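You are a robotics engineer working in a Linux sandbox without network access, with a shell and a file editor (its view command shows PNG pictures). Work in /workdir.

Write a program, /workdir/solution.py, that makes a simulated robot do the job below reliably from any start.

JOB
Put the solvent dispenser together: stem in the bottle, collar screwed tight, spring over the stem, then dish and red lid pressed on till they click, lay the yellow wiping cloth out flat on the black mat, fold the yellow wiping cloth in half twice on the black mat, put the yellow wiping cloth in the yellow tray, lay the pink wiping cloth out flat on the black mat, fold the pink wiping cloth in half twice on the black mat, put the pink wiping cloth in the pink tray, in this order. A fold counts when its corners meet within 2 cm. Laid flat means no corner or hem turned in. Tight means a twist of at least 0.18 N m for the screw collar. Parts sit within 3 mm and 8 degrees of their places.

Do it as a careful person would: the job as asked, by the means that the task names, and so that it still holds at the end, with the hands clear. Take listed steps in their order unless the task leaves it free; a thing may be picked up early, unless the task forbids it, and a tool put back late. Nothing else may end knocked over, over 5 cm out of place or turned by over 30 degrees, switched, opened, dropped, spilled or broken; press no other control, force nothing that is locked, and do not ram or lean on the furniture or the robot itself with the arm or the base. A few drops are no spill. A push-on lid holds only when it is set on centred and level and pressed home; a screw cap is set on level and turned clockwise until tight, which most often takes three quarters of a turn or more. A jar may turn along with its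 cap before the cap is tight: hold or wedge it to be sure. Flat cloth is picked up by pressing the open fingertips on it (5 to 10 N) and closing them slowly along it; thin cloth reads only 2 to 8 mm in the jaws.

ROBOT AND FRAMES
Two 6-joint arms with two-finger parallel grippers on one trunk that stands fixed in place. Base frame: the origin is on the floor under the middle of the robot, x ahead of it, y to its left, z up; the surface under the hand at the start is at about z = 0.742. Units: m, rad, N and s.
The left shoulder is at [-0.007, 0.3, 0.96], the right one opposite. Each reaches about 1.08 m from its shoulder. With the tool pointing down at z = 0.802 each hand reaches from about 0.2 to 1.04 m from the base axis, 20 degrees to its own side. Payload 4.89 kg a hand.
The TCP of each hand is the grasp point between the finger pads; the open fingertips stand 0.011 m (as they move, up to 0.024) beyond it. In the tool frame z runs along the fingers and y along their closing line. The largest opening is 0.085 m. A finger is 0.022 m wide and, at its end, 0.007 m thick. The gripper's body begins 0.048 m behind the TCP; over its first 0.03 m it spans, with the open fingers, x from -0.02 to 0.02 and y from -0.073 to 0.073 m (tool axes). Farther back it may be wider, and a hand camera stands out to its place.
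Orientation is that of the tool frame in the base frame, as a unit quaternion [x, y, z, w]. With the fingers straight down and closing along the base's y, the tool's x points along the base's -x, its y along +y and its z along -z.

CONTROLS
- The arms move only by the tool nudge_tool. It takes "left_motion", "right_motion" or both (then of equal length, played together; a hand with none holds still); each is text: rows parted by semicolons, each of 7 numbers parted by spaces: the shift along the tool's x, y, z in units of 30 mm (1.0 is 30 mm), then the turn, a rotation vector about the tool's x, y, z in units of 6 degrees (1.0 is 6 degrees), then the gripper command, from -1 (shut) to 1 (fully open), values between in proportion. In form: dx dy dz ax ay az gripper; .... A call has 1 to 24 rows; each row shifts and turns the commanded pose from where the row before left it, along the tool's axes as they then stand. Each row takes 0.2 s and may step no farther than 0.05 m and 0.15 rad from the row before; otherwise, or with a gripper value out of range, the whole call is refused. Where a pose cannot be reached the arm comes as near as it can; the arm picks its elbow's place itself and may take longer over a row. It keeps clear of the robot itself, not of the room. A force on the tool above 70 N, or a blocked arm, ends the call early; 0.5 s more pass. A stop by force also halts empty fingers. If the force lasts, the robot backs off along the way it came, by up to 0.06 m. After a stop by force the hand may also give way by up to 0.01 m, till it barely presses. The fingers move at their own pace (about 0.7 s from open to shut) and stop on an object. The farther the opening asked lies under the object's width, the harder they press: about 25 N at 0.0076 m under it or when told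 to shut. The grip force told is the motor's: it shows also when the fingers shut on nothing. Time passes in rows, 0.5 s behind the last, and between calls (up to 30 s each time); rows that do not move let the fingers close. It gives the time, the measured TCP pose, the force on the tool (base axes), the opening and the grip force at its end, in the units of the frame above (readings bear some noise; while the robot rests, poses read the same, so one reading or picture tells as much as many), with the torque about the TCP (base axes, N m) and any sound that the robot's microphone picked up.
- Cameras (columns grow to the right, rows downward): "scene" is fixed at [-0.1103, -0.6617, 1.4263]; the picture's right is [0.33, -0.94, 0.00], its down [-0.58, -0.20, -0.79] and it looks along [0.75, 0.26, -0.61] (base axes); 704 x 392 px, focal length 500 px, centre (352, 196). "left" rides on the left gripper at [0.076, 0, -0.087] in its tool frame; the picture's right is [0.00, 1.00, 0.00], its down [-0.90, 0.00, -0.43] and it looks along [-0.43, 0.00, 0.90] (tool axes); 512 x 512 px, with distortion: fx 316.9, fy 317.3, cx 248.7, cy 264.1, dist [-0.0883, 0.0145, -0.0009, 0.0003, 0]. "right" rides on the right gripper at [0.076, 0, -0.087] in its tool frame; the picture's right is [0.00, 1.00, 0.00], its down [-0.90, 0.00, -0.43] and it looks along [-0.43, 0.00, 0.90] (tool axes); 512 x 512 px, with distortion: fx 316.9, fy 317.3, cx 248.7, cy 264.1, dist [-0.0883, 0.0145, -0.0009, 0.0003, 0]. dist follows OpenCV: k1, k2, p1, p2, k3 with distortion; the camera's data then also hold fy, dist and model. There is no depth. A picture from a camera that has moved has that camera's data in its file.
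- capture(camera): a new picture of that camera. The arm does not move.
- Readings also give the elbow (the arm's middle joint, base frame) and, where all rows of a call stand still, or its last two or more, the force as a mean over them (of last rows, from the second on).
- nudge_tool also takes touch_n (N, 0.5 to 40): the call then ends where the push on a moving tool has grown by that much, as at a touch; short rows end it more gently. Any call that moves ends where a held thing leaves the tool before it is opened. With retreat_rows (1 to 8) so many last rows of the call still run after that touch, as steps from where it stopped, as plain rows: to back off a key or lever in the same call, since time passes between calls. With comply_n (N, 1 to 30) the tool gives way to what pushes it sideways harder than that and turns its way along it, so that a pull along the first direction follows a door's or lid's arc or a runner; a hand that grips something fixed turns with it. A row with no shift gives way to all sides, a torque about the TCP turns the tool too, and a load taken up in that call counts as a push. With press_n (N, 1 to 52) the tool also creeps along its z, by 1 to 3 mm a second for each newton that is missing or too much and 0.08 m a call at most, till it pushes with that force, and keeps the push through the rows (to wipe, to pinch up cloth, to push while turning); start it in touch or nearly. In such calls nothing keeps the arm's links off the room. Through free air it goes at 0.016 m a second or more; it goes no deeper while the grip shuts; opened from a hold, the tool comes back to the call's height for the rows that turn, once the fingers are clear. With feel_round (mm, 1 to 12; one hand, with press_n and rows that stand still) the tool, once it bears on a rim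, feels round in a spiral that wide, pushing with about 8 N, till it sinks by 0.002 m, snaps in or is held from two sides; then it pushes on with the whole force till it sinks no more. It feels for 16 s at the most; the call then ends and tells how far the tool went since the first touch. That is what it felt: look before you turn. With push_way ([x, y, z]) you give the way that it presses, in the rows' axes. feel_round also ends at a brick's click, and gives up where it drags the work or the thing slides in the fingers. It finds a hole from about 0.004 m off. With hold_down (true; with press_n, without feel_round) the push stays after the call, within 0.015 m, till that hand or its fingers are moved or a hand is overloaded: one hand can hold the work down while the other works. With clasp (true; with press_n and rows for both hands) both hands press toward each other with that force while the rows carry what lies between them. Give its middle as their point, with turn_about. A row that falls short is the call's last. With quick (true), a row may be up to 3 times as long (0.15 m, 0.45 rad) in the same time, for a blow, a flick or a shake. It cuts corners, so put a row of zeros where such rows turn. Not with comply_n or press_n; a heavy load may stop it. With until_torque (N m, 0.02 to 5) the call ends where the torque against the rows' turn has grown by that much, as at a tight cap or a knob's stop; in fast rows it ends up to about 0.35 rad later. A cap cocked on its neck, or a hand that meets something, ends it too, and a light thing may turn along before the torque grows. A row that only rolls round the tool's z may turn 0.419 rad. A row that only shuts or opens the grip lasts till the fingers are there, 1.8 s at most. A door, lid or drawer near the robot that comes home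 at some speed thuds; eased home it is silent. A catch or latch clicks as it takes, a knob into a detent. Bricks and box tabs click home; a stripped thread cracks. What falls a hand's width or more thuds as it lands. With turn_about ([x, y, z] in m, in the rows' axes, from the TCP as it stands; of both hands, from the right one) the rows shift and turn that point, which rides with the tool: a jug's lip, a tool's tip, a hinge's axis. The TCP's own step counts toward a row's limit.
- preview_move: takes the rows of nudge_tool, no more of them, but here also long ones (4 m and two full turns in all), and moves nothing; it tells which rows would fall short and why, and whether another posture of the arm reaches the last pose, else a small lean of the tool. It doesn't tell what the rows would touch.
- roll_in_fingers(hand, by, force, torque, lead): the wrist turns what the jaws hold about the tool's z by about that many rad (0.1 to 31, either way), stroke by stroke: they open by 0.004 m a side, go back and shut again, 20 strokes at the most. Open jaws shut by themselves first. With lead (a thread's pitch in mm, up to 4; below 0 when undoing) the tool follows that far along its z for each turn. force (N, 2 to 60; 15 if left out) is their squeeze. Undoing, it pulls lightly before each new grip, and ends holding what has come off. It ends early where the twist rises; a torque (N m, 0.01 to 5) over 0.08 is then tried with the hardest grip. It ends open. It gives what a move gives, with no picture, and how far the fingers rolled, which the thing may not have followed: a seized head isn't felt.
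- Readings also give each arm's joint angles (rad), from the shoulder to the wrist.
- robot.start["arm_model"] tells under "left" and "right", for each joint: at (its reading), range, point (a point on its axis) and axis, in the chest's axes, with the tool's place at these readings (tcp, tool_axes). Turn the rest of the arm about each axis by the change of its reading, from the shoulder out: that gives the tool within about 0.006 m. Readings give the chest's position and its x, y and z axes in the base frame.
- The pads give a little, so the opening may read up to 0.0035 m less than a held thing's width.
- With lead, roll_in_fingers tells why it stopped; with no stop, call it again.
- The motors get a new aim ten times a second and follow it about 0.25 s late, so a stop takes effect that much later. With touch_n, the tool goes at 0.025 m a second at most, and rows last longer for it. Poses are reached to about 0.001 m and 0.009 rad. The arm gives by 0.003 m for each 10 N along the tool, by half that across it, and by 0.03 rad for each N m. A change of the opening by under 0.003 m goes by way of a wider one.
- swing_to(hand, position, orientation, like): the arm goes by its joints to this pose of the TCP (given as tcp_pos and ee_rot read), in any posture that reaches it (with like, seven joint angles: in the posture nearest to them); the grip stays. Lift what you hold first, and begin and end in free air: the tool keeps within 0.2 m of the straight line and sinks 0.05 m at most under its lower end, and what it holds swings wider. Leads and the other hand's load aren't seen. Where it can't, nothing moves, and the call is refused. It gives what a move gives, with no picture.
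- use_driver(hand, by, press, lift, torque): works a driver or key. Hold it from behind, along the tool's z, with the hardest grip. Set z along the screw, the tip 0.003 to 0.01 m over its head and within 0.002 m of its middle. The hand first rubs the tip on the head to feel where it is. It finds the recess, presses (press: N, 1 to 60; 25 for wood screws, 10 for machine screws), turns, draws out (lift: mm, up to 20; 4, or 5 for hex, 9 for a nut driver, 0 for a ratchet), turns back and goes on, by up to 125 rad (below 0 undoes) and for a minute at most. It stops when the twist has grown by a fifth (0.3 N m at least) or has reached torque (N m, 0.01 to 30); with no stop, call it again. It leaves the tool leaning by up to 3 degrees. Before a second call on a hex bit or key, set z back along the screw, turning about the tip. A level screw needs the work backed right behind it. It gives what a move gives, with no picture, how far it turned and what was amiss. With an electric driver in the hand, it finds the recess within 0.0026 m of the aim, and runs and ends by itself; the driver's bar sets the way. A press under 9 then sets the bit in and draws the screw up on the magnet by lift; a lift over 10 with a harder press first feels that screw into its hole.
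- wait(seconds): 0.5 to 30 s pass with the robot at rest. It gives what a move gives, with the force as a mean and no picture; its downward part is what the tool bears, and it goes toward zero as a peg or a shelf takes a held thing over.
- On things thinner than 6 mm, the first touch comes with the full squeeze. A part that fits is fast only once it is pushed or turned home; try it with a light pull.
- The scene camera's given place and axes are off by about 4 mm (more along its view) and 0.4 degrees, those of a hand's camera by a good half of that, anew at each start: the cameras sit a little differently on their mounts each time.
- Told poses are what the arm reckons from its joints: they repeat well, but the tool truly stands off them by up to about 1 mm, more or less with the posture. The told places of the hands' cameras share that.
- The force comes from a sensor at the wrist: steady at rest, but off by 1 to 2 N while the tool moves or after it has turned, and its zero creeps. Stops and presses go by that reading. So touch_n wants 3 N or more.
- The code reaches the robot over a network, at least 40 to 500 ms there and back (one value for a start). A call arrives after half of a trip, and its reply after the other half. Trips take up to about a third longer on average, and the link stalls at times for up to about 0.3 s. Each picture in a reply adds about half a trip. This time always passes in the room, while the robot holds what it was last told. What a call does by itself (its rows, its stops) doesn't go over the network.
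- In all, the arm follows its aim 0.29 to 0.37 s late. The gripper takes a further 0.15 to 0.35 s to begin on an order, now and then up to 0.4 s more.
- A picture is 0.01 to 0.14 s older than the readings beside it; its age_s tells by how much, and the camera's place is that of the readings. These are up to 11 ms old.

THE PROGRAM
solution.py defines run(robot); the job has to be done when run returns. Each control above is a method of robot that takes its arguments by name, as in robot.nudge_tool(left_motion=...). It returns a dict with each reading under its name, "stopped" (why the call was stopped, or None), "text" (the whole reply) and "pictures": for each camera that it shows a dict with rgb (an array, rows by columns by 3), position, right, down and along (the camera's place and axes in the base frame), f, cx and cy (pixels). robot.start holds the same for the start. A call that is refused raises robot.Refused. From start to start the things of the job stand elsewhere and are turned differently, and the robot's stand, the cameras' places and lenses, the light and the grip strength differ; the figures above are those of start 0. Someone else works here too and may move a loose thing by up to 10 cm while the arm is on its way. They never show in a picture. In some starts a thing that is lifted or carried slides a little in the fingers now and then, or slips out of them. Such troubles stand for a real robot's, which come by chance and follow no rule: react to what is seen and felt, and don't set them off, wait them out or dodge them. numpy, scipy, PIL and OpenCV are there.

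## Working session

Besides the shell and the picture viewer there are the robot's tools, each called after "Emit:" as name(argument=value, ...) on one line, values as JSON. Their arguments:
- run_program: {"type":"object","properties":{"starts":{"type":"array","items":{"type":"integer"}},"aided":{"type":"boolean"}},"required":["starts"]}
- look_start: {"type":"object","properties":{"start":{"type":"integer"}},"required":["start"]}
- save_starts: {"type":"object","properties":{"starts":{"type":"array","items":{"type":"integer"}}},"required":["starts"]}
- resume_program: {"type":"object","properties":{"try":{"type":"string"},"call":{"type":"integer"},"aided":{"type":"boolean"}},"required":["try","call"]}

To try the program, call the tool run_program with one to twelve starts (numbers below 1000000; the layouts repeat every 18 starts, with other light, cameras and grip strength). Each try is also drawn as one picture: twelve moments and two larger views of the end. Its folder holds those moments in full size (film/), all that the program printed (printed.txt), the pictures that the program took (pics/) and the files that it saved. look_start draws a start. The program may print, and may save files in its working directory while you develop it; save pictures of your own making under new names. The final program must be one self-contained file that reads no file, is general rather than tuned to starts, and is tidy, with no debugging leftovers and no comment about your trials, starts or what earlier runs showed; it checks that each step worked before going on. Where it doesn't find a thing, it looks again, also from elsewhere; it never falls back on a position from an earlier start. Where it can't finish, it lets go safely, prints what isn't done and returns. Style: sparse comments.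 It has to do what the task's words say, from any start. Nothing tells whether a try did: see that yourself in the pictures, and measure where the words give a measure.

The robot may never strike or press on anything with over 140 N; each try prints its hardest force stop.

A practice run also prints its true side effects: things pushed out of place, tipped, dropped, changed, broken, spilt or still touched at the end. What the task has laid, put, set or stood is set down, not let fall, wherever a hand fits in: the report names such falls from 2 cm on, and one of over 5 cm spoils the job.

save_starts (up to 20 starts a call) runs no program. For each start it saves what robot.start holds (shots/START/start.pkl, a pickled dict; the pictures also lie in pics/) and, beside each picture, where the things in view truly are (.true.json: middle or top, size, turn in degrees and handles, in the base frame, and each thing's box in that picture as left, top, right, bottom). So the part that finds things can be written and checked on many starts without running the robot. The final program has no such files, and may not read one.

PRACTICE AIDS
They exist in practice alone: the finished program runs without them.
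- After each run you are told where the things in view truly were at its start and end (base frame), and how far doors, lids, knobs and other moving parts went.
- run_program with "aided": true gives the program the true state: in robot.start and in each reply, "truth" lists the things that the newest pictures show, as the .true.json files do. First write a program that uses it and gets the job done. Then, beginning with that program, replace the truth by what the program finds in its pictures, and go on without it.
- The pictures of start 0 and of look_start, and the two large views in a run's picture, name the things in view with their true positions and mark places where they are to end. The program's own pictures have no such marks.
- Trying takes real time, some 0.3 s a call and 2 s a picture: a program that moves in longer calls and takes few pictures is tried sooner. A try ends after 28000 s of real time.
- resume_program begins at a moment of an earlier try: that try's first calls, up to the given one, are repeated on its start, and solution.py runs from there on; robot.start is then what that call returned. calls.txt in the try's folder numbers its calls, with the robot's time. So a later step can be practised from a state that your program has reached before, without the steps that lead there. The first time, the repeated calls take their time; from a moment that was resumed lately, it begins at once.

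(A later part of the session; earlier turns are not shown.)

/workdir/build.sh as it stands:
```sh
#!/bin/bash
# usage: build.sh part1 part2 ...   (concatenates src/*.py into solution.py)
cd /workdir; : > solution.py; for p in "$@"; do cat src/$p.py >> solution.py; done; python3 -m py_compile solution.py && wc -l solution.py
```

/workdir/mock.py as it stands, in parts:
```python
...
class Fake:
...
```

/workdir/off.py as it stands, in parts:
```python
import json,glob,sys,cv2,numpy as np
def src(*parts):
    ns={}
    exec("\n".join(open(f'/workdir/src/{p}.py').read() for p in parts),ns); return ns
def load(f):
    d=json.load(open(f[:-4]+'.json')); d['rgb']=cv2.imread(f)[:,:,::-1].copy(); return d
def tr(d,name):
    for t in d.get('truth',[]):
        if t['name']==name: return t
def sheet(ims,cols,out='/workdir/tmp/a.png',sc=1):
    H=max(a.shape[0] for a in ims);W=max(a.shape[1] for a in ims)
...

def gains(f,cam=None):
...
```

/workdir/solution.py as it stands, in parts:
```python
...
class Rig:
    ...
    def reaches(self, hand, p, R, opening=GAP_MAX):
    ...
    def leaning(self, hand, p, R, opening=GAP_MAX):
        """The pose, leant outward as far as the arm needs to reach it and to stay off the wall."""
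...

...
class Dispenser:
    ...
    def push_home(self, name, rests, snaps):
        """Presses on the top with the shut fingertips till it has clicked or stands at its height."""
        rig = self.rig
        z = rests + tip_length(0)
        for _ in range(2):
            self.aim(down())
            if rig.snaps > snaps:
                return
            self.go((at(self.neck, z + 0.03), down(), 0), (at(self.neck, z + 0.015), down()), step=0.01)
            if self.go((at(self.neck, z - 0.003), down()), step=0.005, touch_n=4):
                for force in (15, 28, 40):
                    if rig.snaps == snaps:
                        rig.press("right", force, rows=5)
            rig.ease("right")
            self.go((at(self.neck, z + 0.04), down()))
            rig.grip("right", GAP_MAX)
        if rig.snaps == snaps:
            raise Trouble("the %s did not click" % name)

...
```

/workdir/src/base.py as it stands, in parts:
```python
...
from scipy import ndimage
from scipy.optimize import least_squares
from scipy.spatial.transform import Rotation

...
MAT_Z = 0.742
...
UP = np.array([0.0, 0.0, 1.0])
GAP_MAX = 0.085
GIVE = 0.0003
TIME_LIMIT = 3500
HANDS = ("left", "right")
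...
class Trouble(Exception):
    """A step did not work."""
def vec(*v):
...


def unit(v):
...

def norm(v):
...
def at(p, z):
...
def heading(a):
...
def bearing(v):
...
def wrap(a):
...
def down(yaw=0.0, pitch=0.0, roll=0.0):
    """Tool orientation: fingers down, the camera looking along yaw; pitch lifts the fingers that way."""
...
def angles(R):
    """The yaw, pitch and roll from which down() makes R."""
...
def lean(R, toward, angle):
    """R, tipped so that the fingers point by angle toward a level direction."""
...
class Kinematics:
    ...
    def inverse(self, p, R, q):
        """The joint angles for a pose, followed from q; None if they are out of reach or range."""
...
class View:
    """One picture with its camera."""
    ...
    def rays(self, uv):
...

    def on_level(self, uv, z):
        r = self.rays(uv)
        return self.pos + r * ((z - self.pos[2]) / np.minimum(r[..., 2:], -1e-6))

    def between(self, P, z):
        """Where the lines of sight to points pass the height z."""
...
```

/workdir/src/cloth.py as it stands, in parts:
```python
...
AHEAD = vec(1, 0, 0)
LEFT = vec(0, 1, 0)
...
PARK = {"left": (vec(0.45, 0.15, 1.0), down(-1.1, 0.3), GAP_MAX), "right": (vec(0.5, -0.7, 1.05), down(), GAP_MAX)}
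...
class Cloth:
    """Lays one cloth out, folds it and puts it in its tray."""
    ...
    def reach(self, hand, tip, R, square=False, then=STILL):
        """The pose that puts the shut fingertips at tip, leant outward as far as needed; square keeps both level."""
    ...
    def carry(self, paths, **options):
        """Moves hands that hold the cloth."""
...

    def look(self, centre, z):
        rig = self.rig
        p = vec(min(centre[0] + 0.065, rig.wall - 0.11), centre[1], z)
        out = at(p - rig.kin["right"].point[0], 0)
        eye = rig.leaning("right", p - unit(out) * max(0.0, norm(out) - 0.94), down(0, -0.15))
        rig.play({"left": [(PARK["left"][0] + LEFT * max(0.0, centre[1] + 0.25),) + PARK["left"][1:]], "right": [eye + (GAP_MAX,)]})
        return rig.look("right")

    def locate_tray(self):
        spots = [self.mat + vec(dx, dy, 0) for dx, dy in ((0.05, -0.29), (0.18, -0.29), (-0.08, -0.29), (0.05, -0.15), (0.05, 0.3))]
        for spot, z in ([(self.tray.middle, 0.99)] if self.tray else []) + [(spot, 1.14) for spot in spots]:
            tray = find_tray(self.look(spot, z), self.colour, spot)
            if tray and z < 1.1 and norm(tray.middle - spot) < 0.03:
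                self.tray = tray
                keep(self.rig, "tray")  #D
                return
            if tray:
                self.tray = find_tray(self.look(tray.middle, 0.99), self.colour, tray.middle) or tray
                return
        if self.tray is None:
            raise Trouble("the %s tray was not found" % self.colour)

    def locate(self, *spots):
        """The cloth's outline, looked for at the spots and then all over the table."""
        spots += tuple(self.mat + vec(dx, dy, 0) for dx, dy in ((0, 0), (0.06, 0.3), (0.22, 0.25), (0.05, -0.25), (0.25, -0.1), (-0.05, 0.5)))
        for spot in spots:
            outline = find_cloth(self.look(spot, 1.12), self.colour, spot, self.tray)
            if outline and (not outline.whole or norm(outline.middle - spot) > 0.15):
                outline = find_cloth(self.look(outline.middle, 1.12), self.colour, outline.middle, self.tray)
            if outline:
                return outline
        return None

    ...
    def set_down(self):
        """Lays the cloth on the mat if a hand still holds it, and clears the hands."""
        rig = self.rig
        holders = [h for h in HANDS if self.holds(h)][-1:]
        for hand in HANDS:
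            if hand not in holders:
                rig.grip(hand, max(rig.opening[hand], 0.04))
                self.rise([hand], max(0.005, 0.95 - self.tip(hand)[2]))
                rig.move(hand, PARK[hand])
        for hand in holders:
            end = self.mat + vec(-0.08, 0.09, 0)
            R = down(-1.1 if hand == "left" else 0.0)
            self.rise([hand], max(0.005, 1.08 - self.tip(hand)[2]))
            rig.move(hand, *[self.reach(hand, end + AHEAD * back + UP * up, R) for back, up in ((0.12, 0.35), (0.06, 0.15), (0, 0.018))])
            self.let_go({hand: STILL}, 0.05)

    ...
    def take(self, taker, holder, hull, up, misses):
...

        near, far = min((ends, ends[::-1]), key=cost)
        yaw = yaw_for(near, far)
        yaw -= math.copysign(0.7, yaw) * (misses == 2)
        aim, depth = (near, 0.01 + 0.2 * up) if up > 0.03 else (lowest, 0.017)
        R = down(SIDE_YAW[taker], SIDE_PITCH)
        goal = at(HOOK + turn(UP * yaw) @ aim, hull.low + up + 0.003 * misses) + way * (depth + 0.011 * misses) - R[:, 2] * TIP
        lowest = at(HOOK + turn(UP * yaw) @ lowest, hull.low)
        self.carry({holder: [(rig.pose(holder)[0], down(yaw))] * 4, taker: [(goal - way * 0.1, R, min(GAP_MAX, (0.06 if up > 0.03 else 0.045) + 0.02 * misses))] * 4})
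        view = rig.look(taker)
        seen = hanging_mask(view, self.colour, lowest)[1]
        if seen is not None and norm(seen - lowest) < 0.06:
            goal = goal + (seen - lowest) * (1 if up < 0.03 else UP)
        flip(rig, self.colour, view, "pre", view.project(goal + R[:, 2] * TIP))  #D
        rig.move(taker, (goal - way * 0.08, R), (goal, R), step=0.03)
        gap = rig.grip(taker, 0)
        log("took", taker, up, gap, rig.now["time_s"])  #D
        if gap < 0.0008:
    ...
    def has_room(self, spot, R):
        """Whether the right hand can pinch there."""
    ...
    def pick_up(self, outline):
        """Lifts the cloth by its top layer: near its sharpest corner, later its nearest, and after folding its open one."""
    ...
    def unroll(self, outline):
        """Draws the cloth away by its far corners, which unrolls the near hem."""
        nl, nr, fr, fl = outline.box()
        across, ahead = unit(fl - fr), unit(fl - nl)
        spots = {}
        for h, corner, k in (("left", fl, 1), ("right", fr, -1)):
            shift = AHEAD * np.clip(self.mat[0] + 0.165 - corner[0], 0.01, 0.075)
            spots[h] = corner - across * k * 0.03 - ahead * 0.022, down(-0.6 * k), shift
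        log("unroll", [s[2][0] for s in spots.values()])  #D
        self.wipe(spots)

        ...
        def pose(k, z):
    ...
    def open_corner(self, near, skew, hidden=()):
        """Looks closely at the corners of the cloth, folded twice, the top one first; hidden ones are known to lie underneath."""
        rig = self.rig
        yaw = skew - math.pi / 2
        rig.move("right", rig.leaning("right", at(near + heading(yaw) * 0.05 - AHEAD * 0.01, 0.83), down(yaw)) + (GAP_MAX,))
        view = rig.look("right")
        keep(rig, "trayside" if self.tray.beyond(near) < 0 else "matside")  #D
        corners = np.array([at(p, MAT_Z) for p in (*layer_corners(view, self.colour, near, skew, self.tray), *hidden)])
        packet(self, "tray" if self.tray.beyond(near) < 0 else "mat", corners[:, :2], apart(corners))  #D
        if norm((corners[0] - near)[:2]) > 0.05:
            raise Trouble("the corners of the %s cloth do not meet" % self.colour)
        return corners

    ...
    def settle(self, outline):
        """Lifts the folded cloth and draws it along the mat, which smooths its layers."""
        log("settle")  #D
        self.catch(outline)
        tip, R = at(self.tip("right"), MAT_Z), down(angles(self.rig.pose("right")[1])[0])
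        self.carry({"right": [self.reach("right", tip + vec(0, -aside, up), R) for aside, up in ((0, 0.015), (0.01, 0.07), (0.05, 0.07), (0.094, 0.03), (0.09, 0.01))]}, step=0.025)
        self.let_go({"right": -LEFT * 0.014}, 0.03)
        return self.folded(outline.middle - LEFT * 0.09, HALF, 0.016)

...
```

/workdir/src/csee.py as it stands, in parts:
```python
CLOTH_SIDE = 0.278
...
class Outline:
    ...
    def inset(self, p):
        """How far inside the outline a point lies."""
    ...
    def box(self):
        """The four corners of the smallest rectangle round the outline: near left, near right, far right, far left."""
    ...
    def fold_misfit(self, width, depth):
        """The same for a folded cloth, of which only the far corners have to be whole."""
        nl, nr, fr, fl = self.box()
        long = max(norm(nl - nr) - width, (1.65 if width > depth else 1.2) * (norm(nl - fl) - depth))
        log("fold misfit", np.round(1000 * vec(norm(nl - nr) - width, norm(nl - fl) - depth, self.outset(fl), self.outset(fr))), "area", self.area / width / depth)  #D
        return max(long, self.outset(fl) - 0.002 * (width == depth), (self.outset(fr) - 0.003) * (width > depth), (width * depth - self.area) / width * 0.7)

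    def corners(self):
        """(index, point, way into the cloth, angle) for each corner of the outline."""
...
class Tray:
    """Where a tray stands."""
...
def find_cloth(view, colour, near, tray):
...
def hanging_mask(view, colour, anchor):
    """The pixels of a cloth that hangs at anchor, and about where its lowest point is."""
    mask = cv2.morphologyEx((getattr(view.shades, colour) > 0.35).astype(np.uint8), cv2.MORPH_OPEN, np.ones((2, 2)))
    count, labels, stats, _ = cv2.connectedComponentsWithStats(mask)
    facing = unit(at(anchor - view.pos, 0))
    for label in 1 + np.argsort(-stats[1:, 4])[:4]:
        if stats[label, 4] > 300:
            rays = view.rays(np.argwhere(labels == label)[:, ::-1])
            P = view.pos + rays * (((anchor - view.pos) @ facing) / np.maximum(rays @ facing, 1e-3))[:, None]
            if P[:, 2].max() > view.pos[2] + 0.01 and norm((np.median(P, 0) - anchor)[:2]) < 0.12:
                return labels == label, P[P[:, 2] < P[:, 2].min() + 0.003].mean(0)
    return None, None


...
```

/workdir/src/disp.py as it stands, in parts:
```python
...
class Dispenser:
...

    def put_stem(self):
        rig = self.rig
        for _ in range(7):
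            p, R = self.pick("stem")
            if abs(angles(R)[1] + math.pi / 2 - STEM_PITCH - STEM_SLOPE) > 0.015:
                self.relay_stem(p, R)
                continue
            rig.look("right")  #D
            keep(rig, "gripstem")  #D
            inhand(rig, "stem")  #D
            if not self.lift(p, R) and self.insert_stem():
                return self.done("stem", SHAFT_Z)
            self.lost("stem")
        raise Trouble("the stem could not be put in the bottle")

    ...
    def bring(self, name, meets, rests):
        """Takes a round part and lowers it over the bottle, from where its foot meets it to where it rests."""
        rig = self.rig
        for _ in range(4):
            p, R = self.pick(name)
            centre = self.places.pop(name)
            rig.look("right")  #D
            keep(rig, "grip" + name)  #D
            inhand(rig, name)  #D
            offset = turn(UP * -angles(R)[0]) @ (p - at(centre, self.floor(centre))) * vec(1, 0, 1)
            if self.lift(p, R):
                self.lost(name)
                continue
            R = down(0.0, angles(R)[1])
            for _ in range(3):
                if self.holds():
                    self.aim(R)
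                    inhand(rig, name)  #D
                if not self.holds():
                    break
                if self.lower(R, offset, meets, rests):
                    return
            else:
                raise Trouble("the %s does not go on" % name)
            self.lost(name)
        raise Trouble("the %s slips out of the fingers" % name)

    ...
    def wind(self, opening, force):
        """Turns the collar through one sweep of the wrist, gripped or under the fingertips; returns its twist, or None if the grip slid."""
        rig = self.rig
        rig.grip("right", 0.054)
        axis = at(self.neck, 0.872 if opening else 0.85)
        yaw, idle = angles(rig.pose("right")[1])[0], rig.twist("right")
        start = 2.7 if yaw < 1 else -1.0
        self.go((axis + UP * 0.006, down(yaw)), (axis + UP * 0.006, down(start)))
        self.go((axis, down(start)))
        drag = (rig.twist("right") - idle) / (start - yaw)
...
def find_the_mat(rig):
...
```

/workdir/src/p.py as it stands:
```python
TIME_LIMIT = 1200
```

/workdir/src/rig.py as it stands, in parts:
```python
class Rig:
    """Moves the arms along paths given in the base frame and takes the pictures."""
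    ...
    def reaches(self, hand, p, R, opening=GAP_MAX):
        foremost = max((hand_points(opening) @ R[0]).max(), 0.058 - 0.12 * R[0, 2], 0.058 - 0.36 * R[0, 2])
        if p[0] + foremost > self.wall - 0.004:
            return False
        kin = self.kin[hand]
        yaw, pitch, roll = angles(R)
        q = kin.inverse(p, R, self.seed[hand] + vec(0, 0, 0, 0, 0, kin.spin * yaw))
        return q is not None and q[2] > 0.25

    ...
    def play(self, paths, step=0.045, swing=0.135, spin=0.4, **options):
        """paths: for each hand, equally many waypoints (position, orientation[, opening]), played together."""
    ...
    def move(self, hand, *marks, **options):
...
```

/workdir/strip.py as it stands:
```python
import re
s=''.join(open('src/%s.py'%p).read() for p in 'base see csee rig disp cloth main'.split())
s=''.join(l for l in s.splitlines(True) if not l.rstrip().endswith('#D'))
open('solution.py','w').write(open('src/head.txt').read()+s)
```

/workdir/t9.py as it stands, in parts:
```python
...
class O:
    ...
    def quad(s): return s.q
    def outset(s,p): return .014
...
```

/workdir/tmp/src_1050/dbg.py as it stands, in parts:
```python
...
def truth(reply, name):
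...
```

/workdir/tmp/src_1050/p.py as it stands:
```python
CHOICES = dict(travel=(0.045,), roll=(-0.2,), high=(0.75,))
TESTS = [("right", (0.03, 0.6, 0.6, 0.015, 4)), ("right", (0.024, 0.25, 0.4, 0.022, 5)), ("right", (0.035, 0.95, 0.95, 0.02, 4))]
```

```bash
cd /workdir && cat > t10.py <<'E'
from mock import *
import re
ns=src('base','see','csee','rig','dbg','cdbg','disp','cloth','main','p'); globals().update(ns)
for k in ('keep','draw','scene','flip','save'): ns[k]=lambda *a,**k:None
ns['log']=lambda *a:None
import off
r='/workdir/runs/049_start1067'
fs=sorted(glob.glob(r+'/s*_*.png'),key=lambda f:int(re.search(r'/s(\d+)_',f).group(1)))
g=off.gains(fs[0],'right'); f=[f for f in fs if 'heap' in f][-1]
v=View(off.load(f),g)
mat=vec(.6,-.335,.742)
for shift in (vec(0,0,0),vec(.1,0,0),vec(0,.1,0),vec(.07,.07,0),vec(0,-.1,0)):
    rb=Fake(13,'/workdir/runs/016_start162/s27_lay3.png'); os.chdir('/workdir/tmp/m')
    rig=Rig(rb); rig.wall=mat[0]+.445; c=Cloth(rig,mat,'pink',[(mat+vec(.24,0,0),.028,.88),(mat+vec(.24,.1,0),.015,.825)])
    c.tray=Tray(np.array([vec(.754,-.616,0)+heading(math.radians(45+90*k))*.134 for k in range(4)]))
    v=View(off.load(f),g); v.pos=v.pos+shift
    o=find_cloth(v,'pink',vec(.84,-.015,.742)+shift,c.tray)
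    c.look(o.middle,1.12); p,R=rig.pose('right'); print('mid',np.round(o.middle,3),'eye',np.round(p,3),np.round(angles(R),2),'base',rig.kin['right'].point[0])
    cam=p+R@vec(.076,0,-.087); al=R@vec(-.43,0,.9); print('  angles off axis',[round(math.degrees(math.acos(unit(q-cam)@unit(al)))) for q in o.quad()])
    for _,q,into,a in o.corners():
        spot,R=q+into*.05,down(wrap(2*bearing(into))/2); print('  ',np.round(spot,3),round(a,2),round(o.inset(spot),3),c.has_room(spot,R))
    old=c.pinch
    def pinch(s,op):
        print('  pinch',np.round(s['right'][0],3),np.round(angles(s['right'][1]),2),np.round(angles(c.reach('right',at(s['right'][0],MAT_Z),s['right'][1],True)[1]),2)); return old(s,op)
    c.pinch=pinch
    try: print('  ->',c.pick_up(o))
    except Trouble as t: print('  TROUBLE',t)
E
python3 t10.py 2>&1 | tail -60; cp runs/049_start1067/$(ls runs/049_start1067 | grep "^v.*heap" | sort -V | tail -1) tmp/a.png
```

```text
mid [0.916 0.011 0.745] eye [ 0.903 -0.005  1.12 ] [-0.03  0.37  0.26] base [ 0.0601 -0.42    0.96  ]
  angles off axis [34, 39, 34, 34]
   [0.907 0.055 0.745] 0.47 0.012 False
   [ 0.916 -0.022  0.745] 0.8 0.019 True
   [0.903 0.007 0.745] 2.11 0.008 True
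  pinch [ 0.916 -0.022  0.745] [1.16 0.   0.  ] [1.16 0.16 0.  ]
  -> True
mid [1.016 0.011 0.745] eye [ 0.903 -0.005  1.12 ] [-0.03  0.37  0.26] base [ 0.0601 -0.42    0.96  ]
  angles off axis [23, 29, 24, 22]
   [1.007 0.055 0.745] 0.47 0.012 False
   [ 1.016 -0.022  0.745] 0.8 0.019 False
   [1.003 0.007 0.745] 2.11 0.008 True
  pinch [1.003 0.007 0.745] [0.19 0.   0.  ] [0.19 0.52 0.  ]
  -> True
mid [0.916 0.111 0.745] eye [0.864 0.068 1.12 ] [-0.03  0.34  0.3 ] base [ 0.0601 -0.42    0.96  ]
  angles off axis [29, 33, 28, 28]
   [0.907 0.155 0.745] 0.47 0.012 False
   [0.916 0.078 0.745] 0.8 0.019 True
   [0.903 0.107 0.745] 2.11 0.008 True
  pinch [0.916 0.078 0.745] [1.16 0.   0.  ] [ 1.16  0.37 -0.  ]
  -> True
mid [0.986 0.081 0.745] eye [0.876 0.047 1.12 ] [-0.03  0.35  0.29] base [ 0.0601 -0.42    0.96  ]
  angles off axis [22, 28, 23, 22]
   [0.977 0.125 0.745] 0.47 0.012 False
   [0.986 0.048 0.745] 0.8 0.019 False
   [0.973 0.077 0.745] 2.11 0.008 True
  pinch [0.973 0.077 0.745] [0.19 0.   0.  ] [ 0.19  0.58 -0.  ]
  -> True
mid [ 0.916 -0.089  0.745] eye [ 0.935 -0.089  1.12 ] [-0.03  0.39  0.21] base [ 0.0601 -0.42    0.96  ]
  angles off axis [39, 44, 38, 39]
   [ 0.907 -0.045  0.745] 0.47 0.012 True
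   [ 0.916 -0.122  0.745] 0.8 0.019 True
   [ 0.903 -0.093  0.745] 2.11 0.008 True
  pinch [ 0.907 -0.045  0.745] [-1.35  0.    0.  ] [-1.35 -0.16  0.  ]
  -> True
```

View /workdir/tmp/a.png

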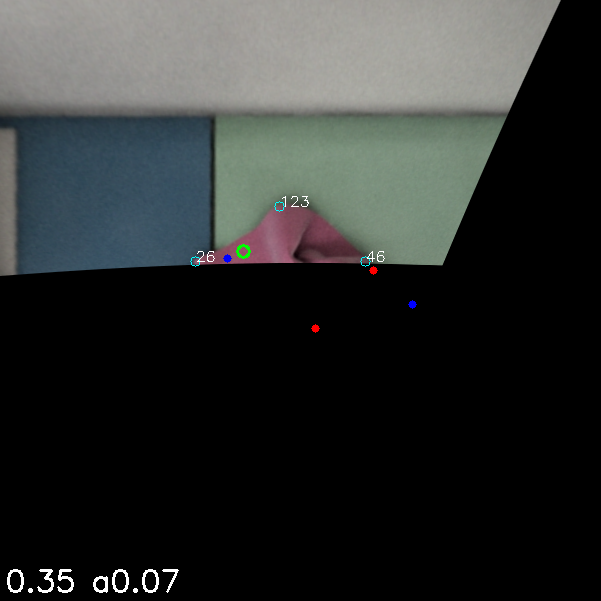

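```bash
cd /workdir && python3 - <<'E'
def sub(path,a,b):
    s=open(path).read(); assert s.count(a)==1,(path,a,s.count(a)); open(path,'w').write(s.replace(a,b))
c='src/cloth.py'
sub(c,'''    def look(self, centre, z):
        rig = self.rig
        p = vec(min(centre[0] + 0.065, rig.wall - 0.11), centre[1], z)
        out = at(p - rig.kin["right"].point[0], 0)
        eye = rig.leaning("right", p - unit(out) * max(0.0, norm(out) - 0.94), down(0, -0.15))
''','''    def look(self, centre, z):
        """Looks down on centre from the height z, as slantwise as the arm's reach asks for."""
        rig = self.rig
        for angle in np.radians(np.arange(0, 45, 2)):
            slant = lean(np.eye(3), centre - rig.kin["right"].point[0], angle)
            eye = at(centre, MAT_Z) + slant @ vec(0.065, 0, z - MAT_Z), slant @ down(0, -0.15)
            if rig.reaches("right", *eye):
                break
        else:
            raise Trouble("a place is out of sight")
''')
sub(c,'''            if outline and (not outline.whole or norm(outline.middle - spot) > 0.15):
                outline = find_cloth(self.look(outline.middle, 1.12), self.colour, outline.middle, self.tray)
''','''            for _ in range(2):
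                if outline and (not outline.whole or norm(outline.middle - spot) > 0.15):
                    spot = outline.middle
                    outline = find_cloth(self.look(spot, 1.12), self.colour, spot, self.tray)
''')
sub('src/base.py',"from scipy.optimize import least_squares\n","")
E
cat > t11.py <<'E'
from mock import *
ns=src('base','see','csee','rig','dbg','cdbg','disp','cloth','main','p'); globals().update(ns)
for mat in (vec(.65,-.485,.742),vec(.55,-.335,.742),vec(.65,-.335,.742),vec(.55,-.485,.742)):
    rb=Fake(13,'/workdir/runs/016_start162/s27_lay3.png'); os.chdir('/workdir/tmp/m')
    rig=Rig(rb); rig.wall=mat[0]+.445; c=Cloth(rig,mat,'pink',[])
    for (dx,dy),z in [(s,1.12) for s in ((0,0),(.06,.3),(.22,.25),(.05,-.25),(.25,-.1),(-.05,.5),(.24,.33),(.34,.4),(-.2,.4))]+[(s,1.14) for s in ((0.05, -0.29), (0.18, -0.29), (-0.08, -0.29), (0.05, -0.15), (0.05, 0.3))]+[((.2,-.29),.99),((.3,-.35),.99),((-.08,-.29),.99),((-.05,0),1.04),((-.05,.08),.98)]:
        try:
            c.look(mat+vec(dx,dy,0),z); p,R=rig.pose('right'); l=rig.pose('left')[0]
            print((dx,dy),np.round(p-mat,2)[:2],round(p[2],2),np.round(angles(R),2)[1:],'L %.2f'%norm(l-p),end=' | ')
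        except Trouble as t: print((dx,dy),'TROUBLE',t,end=' | ')
    print('\n')
E
python3 t11.py; python3 t9.py 2>&1 | grep -v "^closed\|^pinched\|^stretch\|^scooped" | cut -c1-120 | head -30
python3 strip.py && python3 - <<'E'
import ast,re,builtins
s=open('/workdir/solution.py').read(); t=ast.parse(s)
defs=[n.name for n in ast.walk(t) if isinstance(n,(ast.FunctionDef,ast.ClassDef))]+[x.id for n in t.body if isinstance(n,ast.Assign) for x in n.targets if isinstance(x,ast.Name)]+[x.attr for x in ast.walk(t) if isinstance(x,ast.Attribute) and isinstance(x.ctx,ast.Store)]
for d in sorted(set(defs)):
    if len(re.findall(r'\b%s\b'%d,s))<2: print('unused',d)
for f in ast.walk(t):
    if isinstance(f,ast.FunctionDef):
        st={x.id for x in ast.walk(f) if isinstance(x,ast.Name) and isinstance(x.ctx,ast.Store)}|{a.arg for a in f.args.args}; ld={x.id for x in ast.walk(f) if isinstance(x,ast.Name) and isinstance(x.ctx,ast.Load)}
        if st-ld-{'_','self'}: print(f.name,st-ld-{'_','self'})
known=set(dir(builtins))|set(defs)|{x.id for x in ast.walk(t) if isinstance(x,ast.Name) and isinstance(x.ctx,ast.Store)}|{x.arg for x in ast.walk(t) if isinstance(x,ast.arg)}|{'math','cv2','np','ndimage','Rotation','why','trouble'}
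print('undefined',{x.id for x in ast.walk(t) if isinstance(x,ast.Name)}-known)
print(max(map(len,s.split('\n'))), sum(len(l)>130 for l in s.split('\n')))
E
```

```text
(0, 0) [0.06 0.  ] 1.12 [-0.15  0.  ] L 0.70 | (0.06, 0.3) [0.12 0.3 ] 1.12 [-0.15  0.  ] L 0.53 | (0.22, 0.25) [0.21 0.23] 1.12 [0.05 0.05] L 0.60 | (0.05, -0.25) [ 0.12 -0.25] 1.12 [-0.15  0.  ] L 0.95 | (0.25, -0.1) [ 0.22 -0.08] 1.12 [ 0.09 -0.05] L 0.84 | (-0.05, 0.5) [0.02 0.5 ] 1.12 [-0.15 -0.  ] L 0.47 | (0.24, 0.33) [0.22 0.3 ] 1.12 [0.08 0.07] L 0.61 | (0.34, 0.4) [0.26 0.35] 1.11 [0.24 0.14] L 0.65 | (-0.2, 0.4) [-0.14  0.4 ] 1.12 [-0.15  0.  ] L 0.42 | (0.05, -0.29) [ 0.09 -0.28] 1.14 [-0.09 -0.03] L 0.97 | (0.18, -0.29) [ 0.17 -0.25] 1.14 [ 0.04 -0.09] L 0.97 | (-0.08, -0.29) [-0.02 -0.29] 1.14 [-0.15  0.  ] L 0.95 | (0.05, -0.15) [ 0.12 -0.15] 1.14 [-0.15  0.  ] L 0.86 | (0.05, 0.3) [0.12 0.3 ] 1.14 [-0.15  0.  ] L 0.53 | (0.2, -0.29) [ 0.22 -0.27] 1.0 [ 0.01 -0.07] L 1.00 | (0.3, -0.35) [ 0.27 -0.31] 0.99 [ 0.23 -0.18] L 1.05 | (-0.08, -0.29) [-0.02 -0.29] 0.99 [-0.15  0.  ] L 0.94 | (-0.05, 0) [0.02 0.  ] 1.04 [-0.15  0.  ] L 0.67 | (-0.05, 0.08) [0.02 0.08] 0.98 [-0.15  0.  ] L 0.60 | 

(0, 0) [0.06 0.  ] 1.12 [-0.15  0.  ] L 0.53 | (0.06, 0.3) [0.12 0.3 ] 1.12 [-0.15  0.  ] L 0.47 | (0.22, 0.25) [0.24 0.23] 1.12 [-0.02  0.06] L 0.55 | (0.05, -0.25) [ 0.12 -0.25] 1.12 [-0.15  0.  ] L 0.78 | (0.25, -0.1) [ 0.29 -0.1 ] 1.12 [-0.08 -0.  ] L 0.71 | (-0.05, 0.5) [0.01 0.5 ] 1.12 [-0.15  0.  ] L 0.43 | (0.24, 0.33) [0.24 0.29] 1.12 [0.03 0.1 ] L 0.57 | (0.34, 0.4) [0.28 0.33] 1.11 [0.18 0.19] L 0.62 | (-0.2, 0.4) [-0.14  0.4 ] 1.12 [-0.15 -0.  ] L 0.42 | (0.05, -0.29) [ 0.12 -0.29] 1.14 [-0.15 -0.  ] L 0.82 | (0.18, -0.29) [ 0.23 -0.29] 1.14 [-0.12 -0.01] L 0.85 | (-0.08, -0.29) [-0.02 -0.29] 1.14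 [-0.15  0.  ] L 0.79 | (0.05, -0.15) [ 0.12 -0.15] 1.14 [-0.15  0.  ] L 0.68 | (0.05, 0.3) [0.12 0.3 ] 1.14 [-0.15  0.  ] L 0.48 | (0.2, -0.29) [ 0.26 -0.29] 0.99 [-0.15  0.  ] L 0.86 | (0.3, -0.35) [ 0.33 -0.34] 1.0 [-0.02 -0.04] L 0.93 | (-0.08, -0.29) [-0.02 -0.29] 0.99 [-0.15 -0.  ] L 0.78 | (-0.05, 0) [0.01 0.  ] 1.04 [-0.15 -0.  ] L 0.50 | (-0.05, 0.08) [0.01 0.08] 0.98 [-0.15 -0.  ] L 0.42 | 

(0, 0) [0.06 0.  ] 1.12 [-0.15  0.  ] L 0.57 | (0.06, 0.3) [0.1  0.29] 1.12 [-0.09  0.04] L 0.53 | (0.22, 0.25) [0.2  0.21] 1.12 [0.08 0.09] L 0.60 | (0.05, -0.25) [ 0.12 -0.25] 1.12 [-0.15  0.  ] L 0.81 | (0.25, -0.1) [ 0.24 -0.1 ] 1.13 [ 0.06 -0.  ] L 0.74 | (-0.05, 0.5) [-0.01  0.47] 1.12 [-0.08  0.08] L 0.48 | (0.24, 0.33) [0.2  0.28] 1.12 [0.13 0.14] L 0.62 | (0.34, 0.4) [0.24 0.31] 1.1 [0.28 0.23] L 0.66 | (-0.2, 0.4) [-0.14  0.4 ] 1.12 [-0.15 -0.  ] L 0.42 | (0.05, -0.29) [ 0.12 -0.29] 1.14 [-0.15 -0.  ] L 0.85 | (0.18, -0.29) [ 0.18 -0.27] 1.14 [ 0.02 -0.04] L 0.86 | (-0.08, -0.29) [-0.02 -0.29] 1.14 [-0.15 -0.  ] L 0.81 | (0.05, -0.15) [ 0.12 -0.15] 1.14 [-0.15 -0.  ] L 0.72 | (0.05, 0.3) [0.09 0.29] 1.14 [-0.09  0.04] L 0.53 | (0.2, -0.29) [ 0.24 -0.28] 1.0 [-0.05 -0.03] L 0.89 | (0.3, -0.35) [ 0.29 -0.33] 1.0 [ 0.15 -0.09] L 0.95 | (-0.08, -0.29) [-0.02 -0.29] 0.99 [-0.15 -0.  ] L 0.80 | (-0.05, 0) [0.02 0.  ] 1.04 [-0.15 -0.  ] L 0.53 | (-0.05, 0.08) [0.02 0.08] 0.98 [-0.15  0.  ] L 0.46 | 

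(0, 0) [0.06 0.  ] 1.12 [-0.15  0.  ] L 0.67 | (0.06, 0.3) [0.12 0.3 ] 1.12 [-0.15  0.  ] L 0.47 | (0.22, 0.25) [0.26 0.24] 1.12 [-0.08  0.02] L 0.56 | (0.05, -0.25) [ 0.12 -0.25] 1.12 [-0.15 -0.  ] L 0.92 | (0.25, -0.1) [ 0.28 -0.09] 1.12 [-0.05 -0.02] L 0.83 | (-0.05, 0.5) [0.01 0.5 ] 1.12 [-0.15  0.  ] L 0.43 | (0.24, 0.33) [0.27 0.32] 1.12 [-0.05  0.04] L 0.57 | (0.34, 0.4) [0.31 0.36] 1.12 [0.11 0.1 ] L 0.61 | (-0.2, 0.4) [-0.14  0.4 ] 1.12 [-0.15  0.  ] L 0.42 | (0.05, -0.29) [ 0.12 -0.29] 1.14 [-0.15  0.  ] L 0.96 | (0.18, -0.29) [ 0.21 -0.27] 1.14 [-0.06 -0.05] L 0.97 | (-0.08, -0.29) [-0.02 -0.29] 1.14 [-0.15  0.  ] L 0.94 | (0.05, -0.15) [ 0.12 -0.15] 1.14 [-0.15  0.  ] L 0.83 | (0.05, 0.3) [0.12 0.3 ] 1.14 [-0.15  0.  ] L 0.48 | (0.2, -0.29) [ 0.26 -0.29] 0.99 [-0.15  0.  ] L 0.99 | (0.3, -0.35) [ 0.31 -0.32] 1.0 [ 0.07 -0.11] L 1.04 | (-0.08, -0.29) [-0.02 -0.29] 0.99 [-0.15  0.  ] L 0.93 | (-0.05, 0) [0.01 0.  ] 1.04 [-0.15  0.  ] L 0.65 | (-0.05, 0.08) [0.01 0.08] 0.98 [-0.15  0.  ] L 0.57 | 

relay -> True
relay -> True
f1 -> <__main__.O object at 0x7efec262a850>
behind False
brush [0.0087705  0.01906161 0.        ]
brush [0.0087705  0.01906161 0.        ]
brush [0.0087705  0.01906161 0.        ]
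brush [0.0087705  0.01906161 0.        ]
f2 TROUBLE the corners of the yellow cloth do not meet
settle
settle -> <__main__.O object at 0x7efec2b5ee40>
meet -> [[ 0.65593959 -0.3521133   0.742     ]
 [ 0.66593959 -0.3321133   0.742     ]
 [ 0.66593959 -0.3321133   0.742     ]
 [ 0.66593959 -0.3321133   0.742     ]
 [ 0.66593959 -0.3321133   0.742     ]]
stow TROUBLE the yellow cloth does not lie folded in its tray
pick -> True
down -> None
[0.45 0.15 1.  ] [ 0.5  -0.7   1.05]
relay -> True
relay -> True
f1 -> <__main__.O object at 0x7efec23350f0>
behind True
behind True
behind True
f2 TROUBLE the edge of the yellow cloth was not caught
settle
settle -> <__main__.O object at 0x7efec23d4af0>
meet -> [[ 0.55593959 -0.2021133   0.742     ]
unused on_level
hanging_mask {'count'}
reaches {'pitch', 'roll'}
put_stem {'rig'}
bring {'rig'}
unroll {'nr'}
undefined set()
180 9
```

```bash
cd /workdir && python3 - <<'E'
def sub(path,a,b):
    s=open(path).read(); assert s.count(a)==1,(path,a,s.count(a)); open(path,'w').write(s.replace(a,b))
b,c,d,e,r=['src/%s.py'%n for n in 'base cloth disp csee rig'.split()]
sub(b,"TIME_LIMIT = 3500","TIME_LIMIT = 3000")
sub(b,'''    def on_level(self, uv, z):
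        r = self.rays(uv)
        return self.pos + r * ((z - self.pos[2]) / np.minimum(r[..., 2:], -1e-6))

''','')
sub(e,"    count, labels, stats, _ = cv2.connectedComponentsWithStats(mask)\n","    _, labels, stats, _ = cv2.connectedComponentsWithStats(mask)\n")
sub(r,'''        yaw, pitch, roll = angles(R)
        q = kin.inverse(p, R, self.seed[hand] + vec(0, 0, 0, 0, 0, kin.spin * yaw))''','''        q = kin.inverse(p, R, self.seed[hand] + vec(0, 0, 0, 0, 0, kin.spin * angles(R)[0]))''')
sub(d,'''    def put_stem(self):
        rig = self.rig
''','''    def put_stem(self):
        rig = self.rig  #D
''')
sub(d,'''to where it rests."""
        rig = self.rig
''','''to where it rests."""
        rig = self.rig  #D
''')
sub(c,"        nl, nr, fr, fl = outline.box()\n        across, ahead","        nl, _, fr, fl = outline.box()\n        across, ahead")
sub(c,'''        self.carry({holder: [(rig.pose(holder)[0], down(yaw))] * 4, taker: [(goal - way * 0.1, R, min(GAP_MAX, (0.06 if up > 0.03 else 0.045) + 0.02 * misses))] * 4})
''','''        opening = min(GAP_MAX, (0.06 if up > 0.03 else 0.045) + 0.02 * misses)
        self.carry({holder: [(rig.pose(holder)[0], down(yaw))] * 4, taker: [(goal - way * 0.1, R, opening)] * 4})
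''')
sub(c,'''        self.carry({"right": [self.reach("right", tip + vec(0, -aside, up), R) for aside, up in ((0, 0.015), (0.01, 0.07), (0.05, 0.07), (0.094, 0.03), (0.09, 0.01))]}, step=0.025)
''','''        path = ((0, 0.015), (0.01, 0.07), (0.05, 0.07), (0.094, 0.03), (0.09, 0.01))
        self.carry({"right": [self.reach("right", tip + vec(0, -aside, up), R) for aside, up in path]}, step=0.025)
''')
sub(c,'''        rig.play({"left": [(PARK["left"][0] + LEFT * max(0.0, centre[1] + 0.25),) + PARK["left"][1:]], "right": [eye + (GAP_MAX,)]})
''','''        aside = PARK["left"][0] + LEFT * max(0.0, centre[1] + 0.25)
        rig.play({"left": [(aside,) + PARK["left"][1:]], "right": [eye + (GAP_MAX,)]})
''')
sub(c,'''        spots = [self.mat + vec(dx, dy, 0) for dx, dy in ((0.05, -0.29), (0.18, -0.29), (-0.08, -0.29), (0.05, -0.15), (0.05, 0.3))]
        for spot, z in ([(self.tray.middle, 0.99)] if self.tray else []) + [(spot, 1.14) for spot in spots]:
''','''        shifts = ((0.05, -0.29), (0.18, -0.29), (-0.08, -0.29), (0.05, -0.15), (0.05, 0.3))
        views = [(self.mat + vec(dx, dy, 0), 1.14) for dx, dy in shifts]
        for spot, z in ([(self.tray.middle, 0.99)] if self.tray else []) + views:
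''')
sub(c,'''        spots += tuple(self.mat + vec(dx, dy, 0) for dx, dy in ((0, 0), (0.06, 0.3), (0.22, 0.25), (0.05, -0.25), (0.25, -0.1), (-0.05, 0.5)))
        for spot in spots:
''','''        shifts = ((0, 0), (0.06, 0.3), (0.22, 0.25), (0.05, -0.25), (0.25, -0.1), (-0.05, 0.5))
        for spot in list(spots) + [self.mat + vec(dx, dy, 0) for dx, dy in shifts]:
''')
sub(c,'''            rig.move(hand, *[self.reach(hand, end + AHEAD * back + UP * up, R) for back, up in ((0.12, 0.35), (0.06, 0.15), (0, 0.018))])
''','''            path = ((0.12, 0.35), (0.06, 0.15), (0, 0.018))
            rig.move(hand, *[self.reach(hand, end + AHEAD * back + UP * up, R) for back, up in path])
''')
sub(d,'''        """Turns the collar through one sweep of the wrist, gripped or under the fingertips; returns its twist, or None if the grip slid."""''','''        """Turns the collar one sweep of the wrist, gripped or under the fingertips; returns its twist, None if the grip slid."""''')
sub(e,'''        return max(long, self.outset(fl) - 0.002 * (width == depth), (self.outset(fr) - 0.003) * (width > depth), (width * depth - self.area) / width * 0.7)
''','''        blunt = max(self.outset(fl), self.outset(fr) - 0.003) if width > depth else self.outset(fl) - 0.002
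        return max(long, blunt, (width * depth - self.area) / width * 0.7)
''')
sub(c,'''"""Looks closely at the corners of the cloth, folded twice, the top one first; hidden ones are known to lie underneath."""''','''"""The corners of the cloth, folded twice, seen closely, the top one first; hidden ones are known to lie underneath."""''')
E
cat > src/x18.py <<'E'


def run(robot):
    rig = Rig(robot)
    mat = find_the_mat(rig)
    rig.wall = mat[0] + 0.445
    for colour in ("yellow", "pink"):
        c = Cloth(rig, mat, colour, [(mat + vec(0.24, 0, 0), 0.028, 0.88), (mat + vec(0.24, 0.1, 0), 0.015, 0.825)])
        c.locate_tray()
        t = truth(rig.shot, colour + " tray")
        log(colour, "tray", c.tray.middle, round(math.degrees(c.tray.skew)), t and (t.get("top") or t.get("centre")))
        o = c.locate(mat + vec(0.06, 0.3, 0))
        c.pinch = lambda s, op: log("  pinch", s["right"][0], angles(c.reach("right", at(s["right"][0], MAT_Z), s["right"][1], True)[1]))
        log(colour, "cloth", o.middle, o.whole, o.area / CLOTH_SIDE ** 2)
        for c.misses in (0, 2):
            c.pick_up(o)
E
./build.sh base see csee rig dbg cdbg disp cloth x18; python3 - <<'E'
import json,glob
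for n in range(18):
    T={}
    for f in glob.glob('/workdir/shots/%d/pics/*true.json'%n):
        d=json.load(open(f)); d=d if isinstance(d,list) else list(d.values())[0]
        for t in d:
            if t['name'] in('pink wiping cloth','black mat','pink tray'): T[t['name']]=(t.get('centre') or t.get('middle') or t.get('top'))
    print(n,T)
E
```

```text
1969 solution.py
Traceback (most recent call last):
  File "<stdin>", line 6, in <module>
TypeError: 'float' object is not iterable
```

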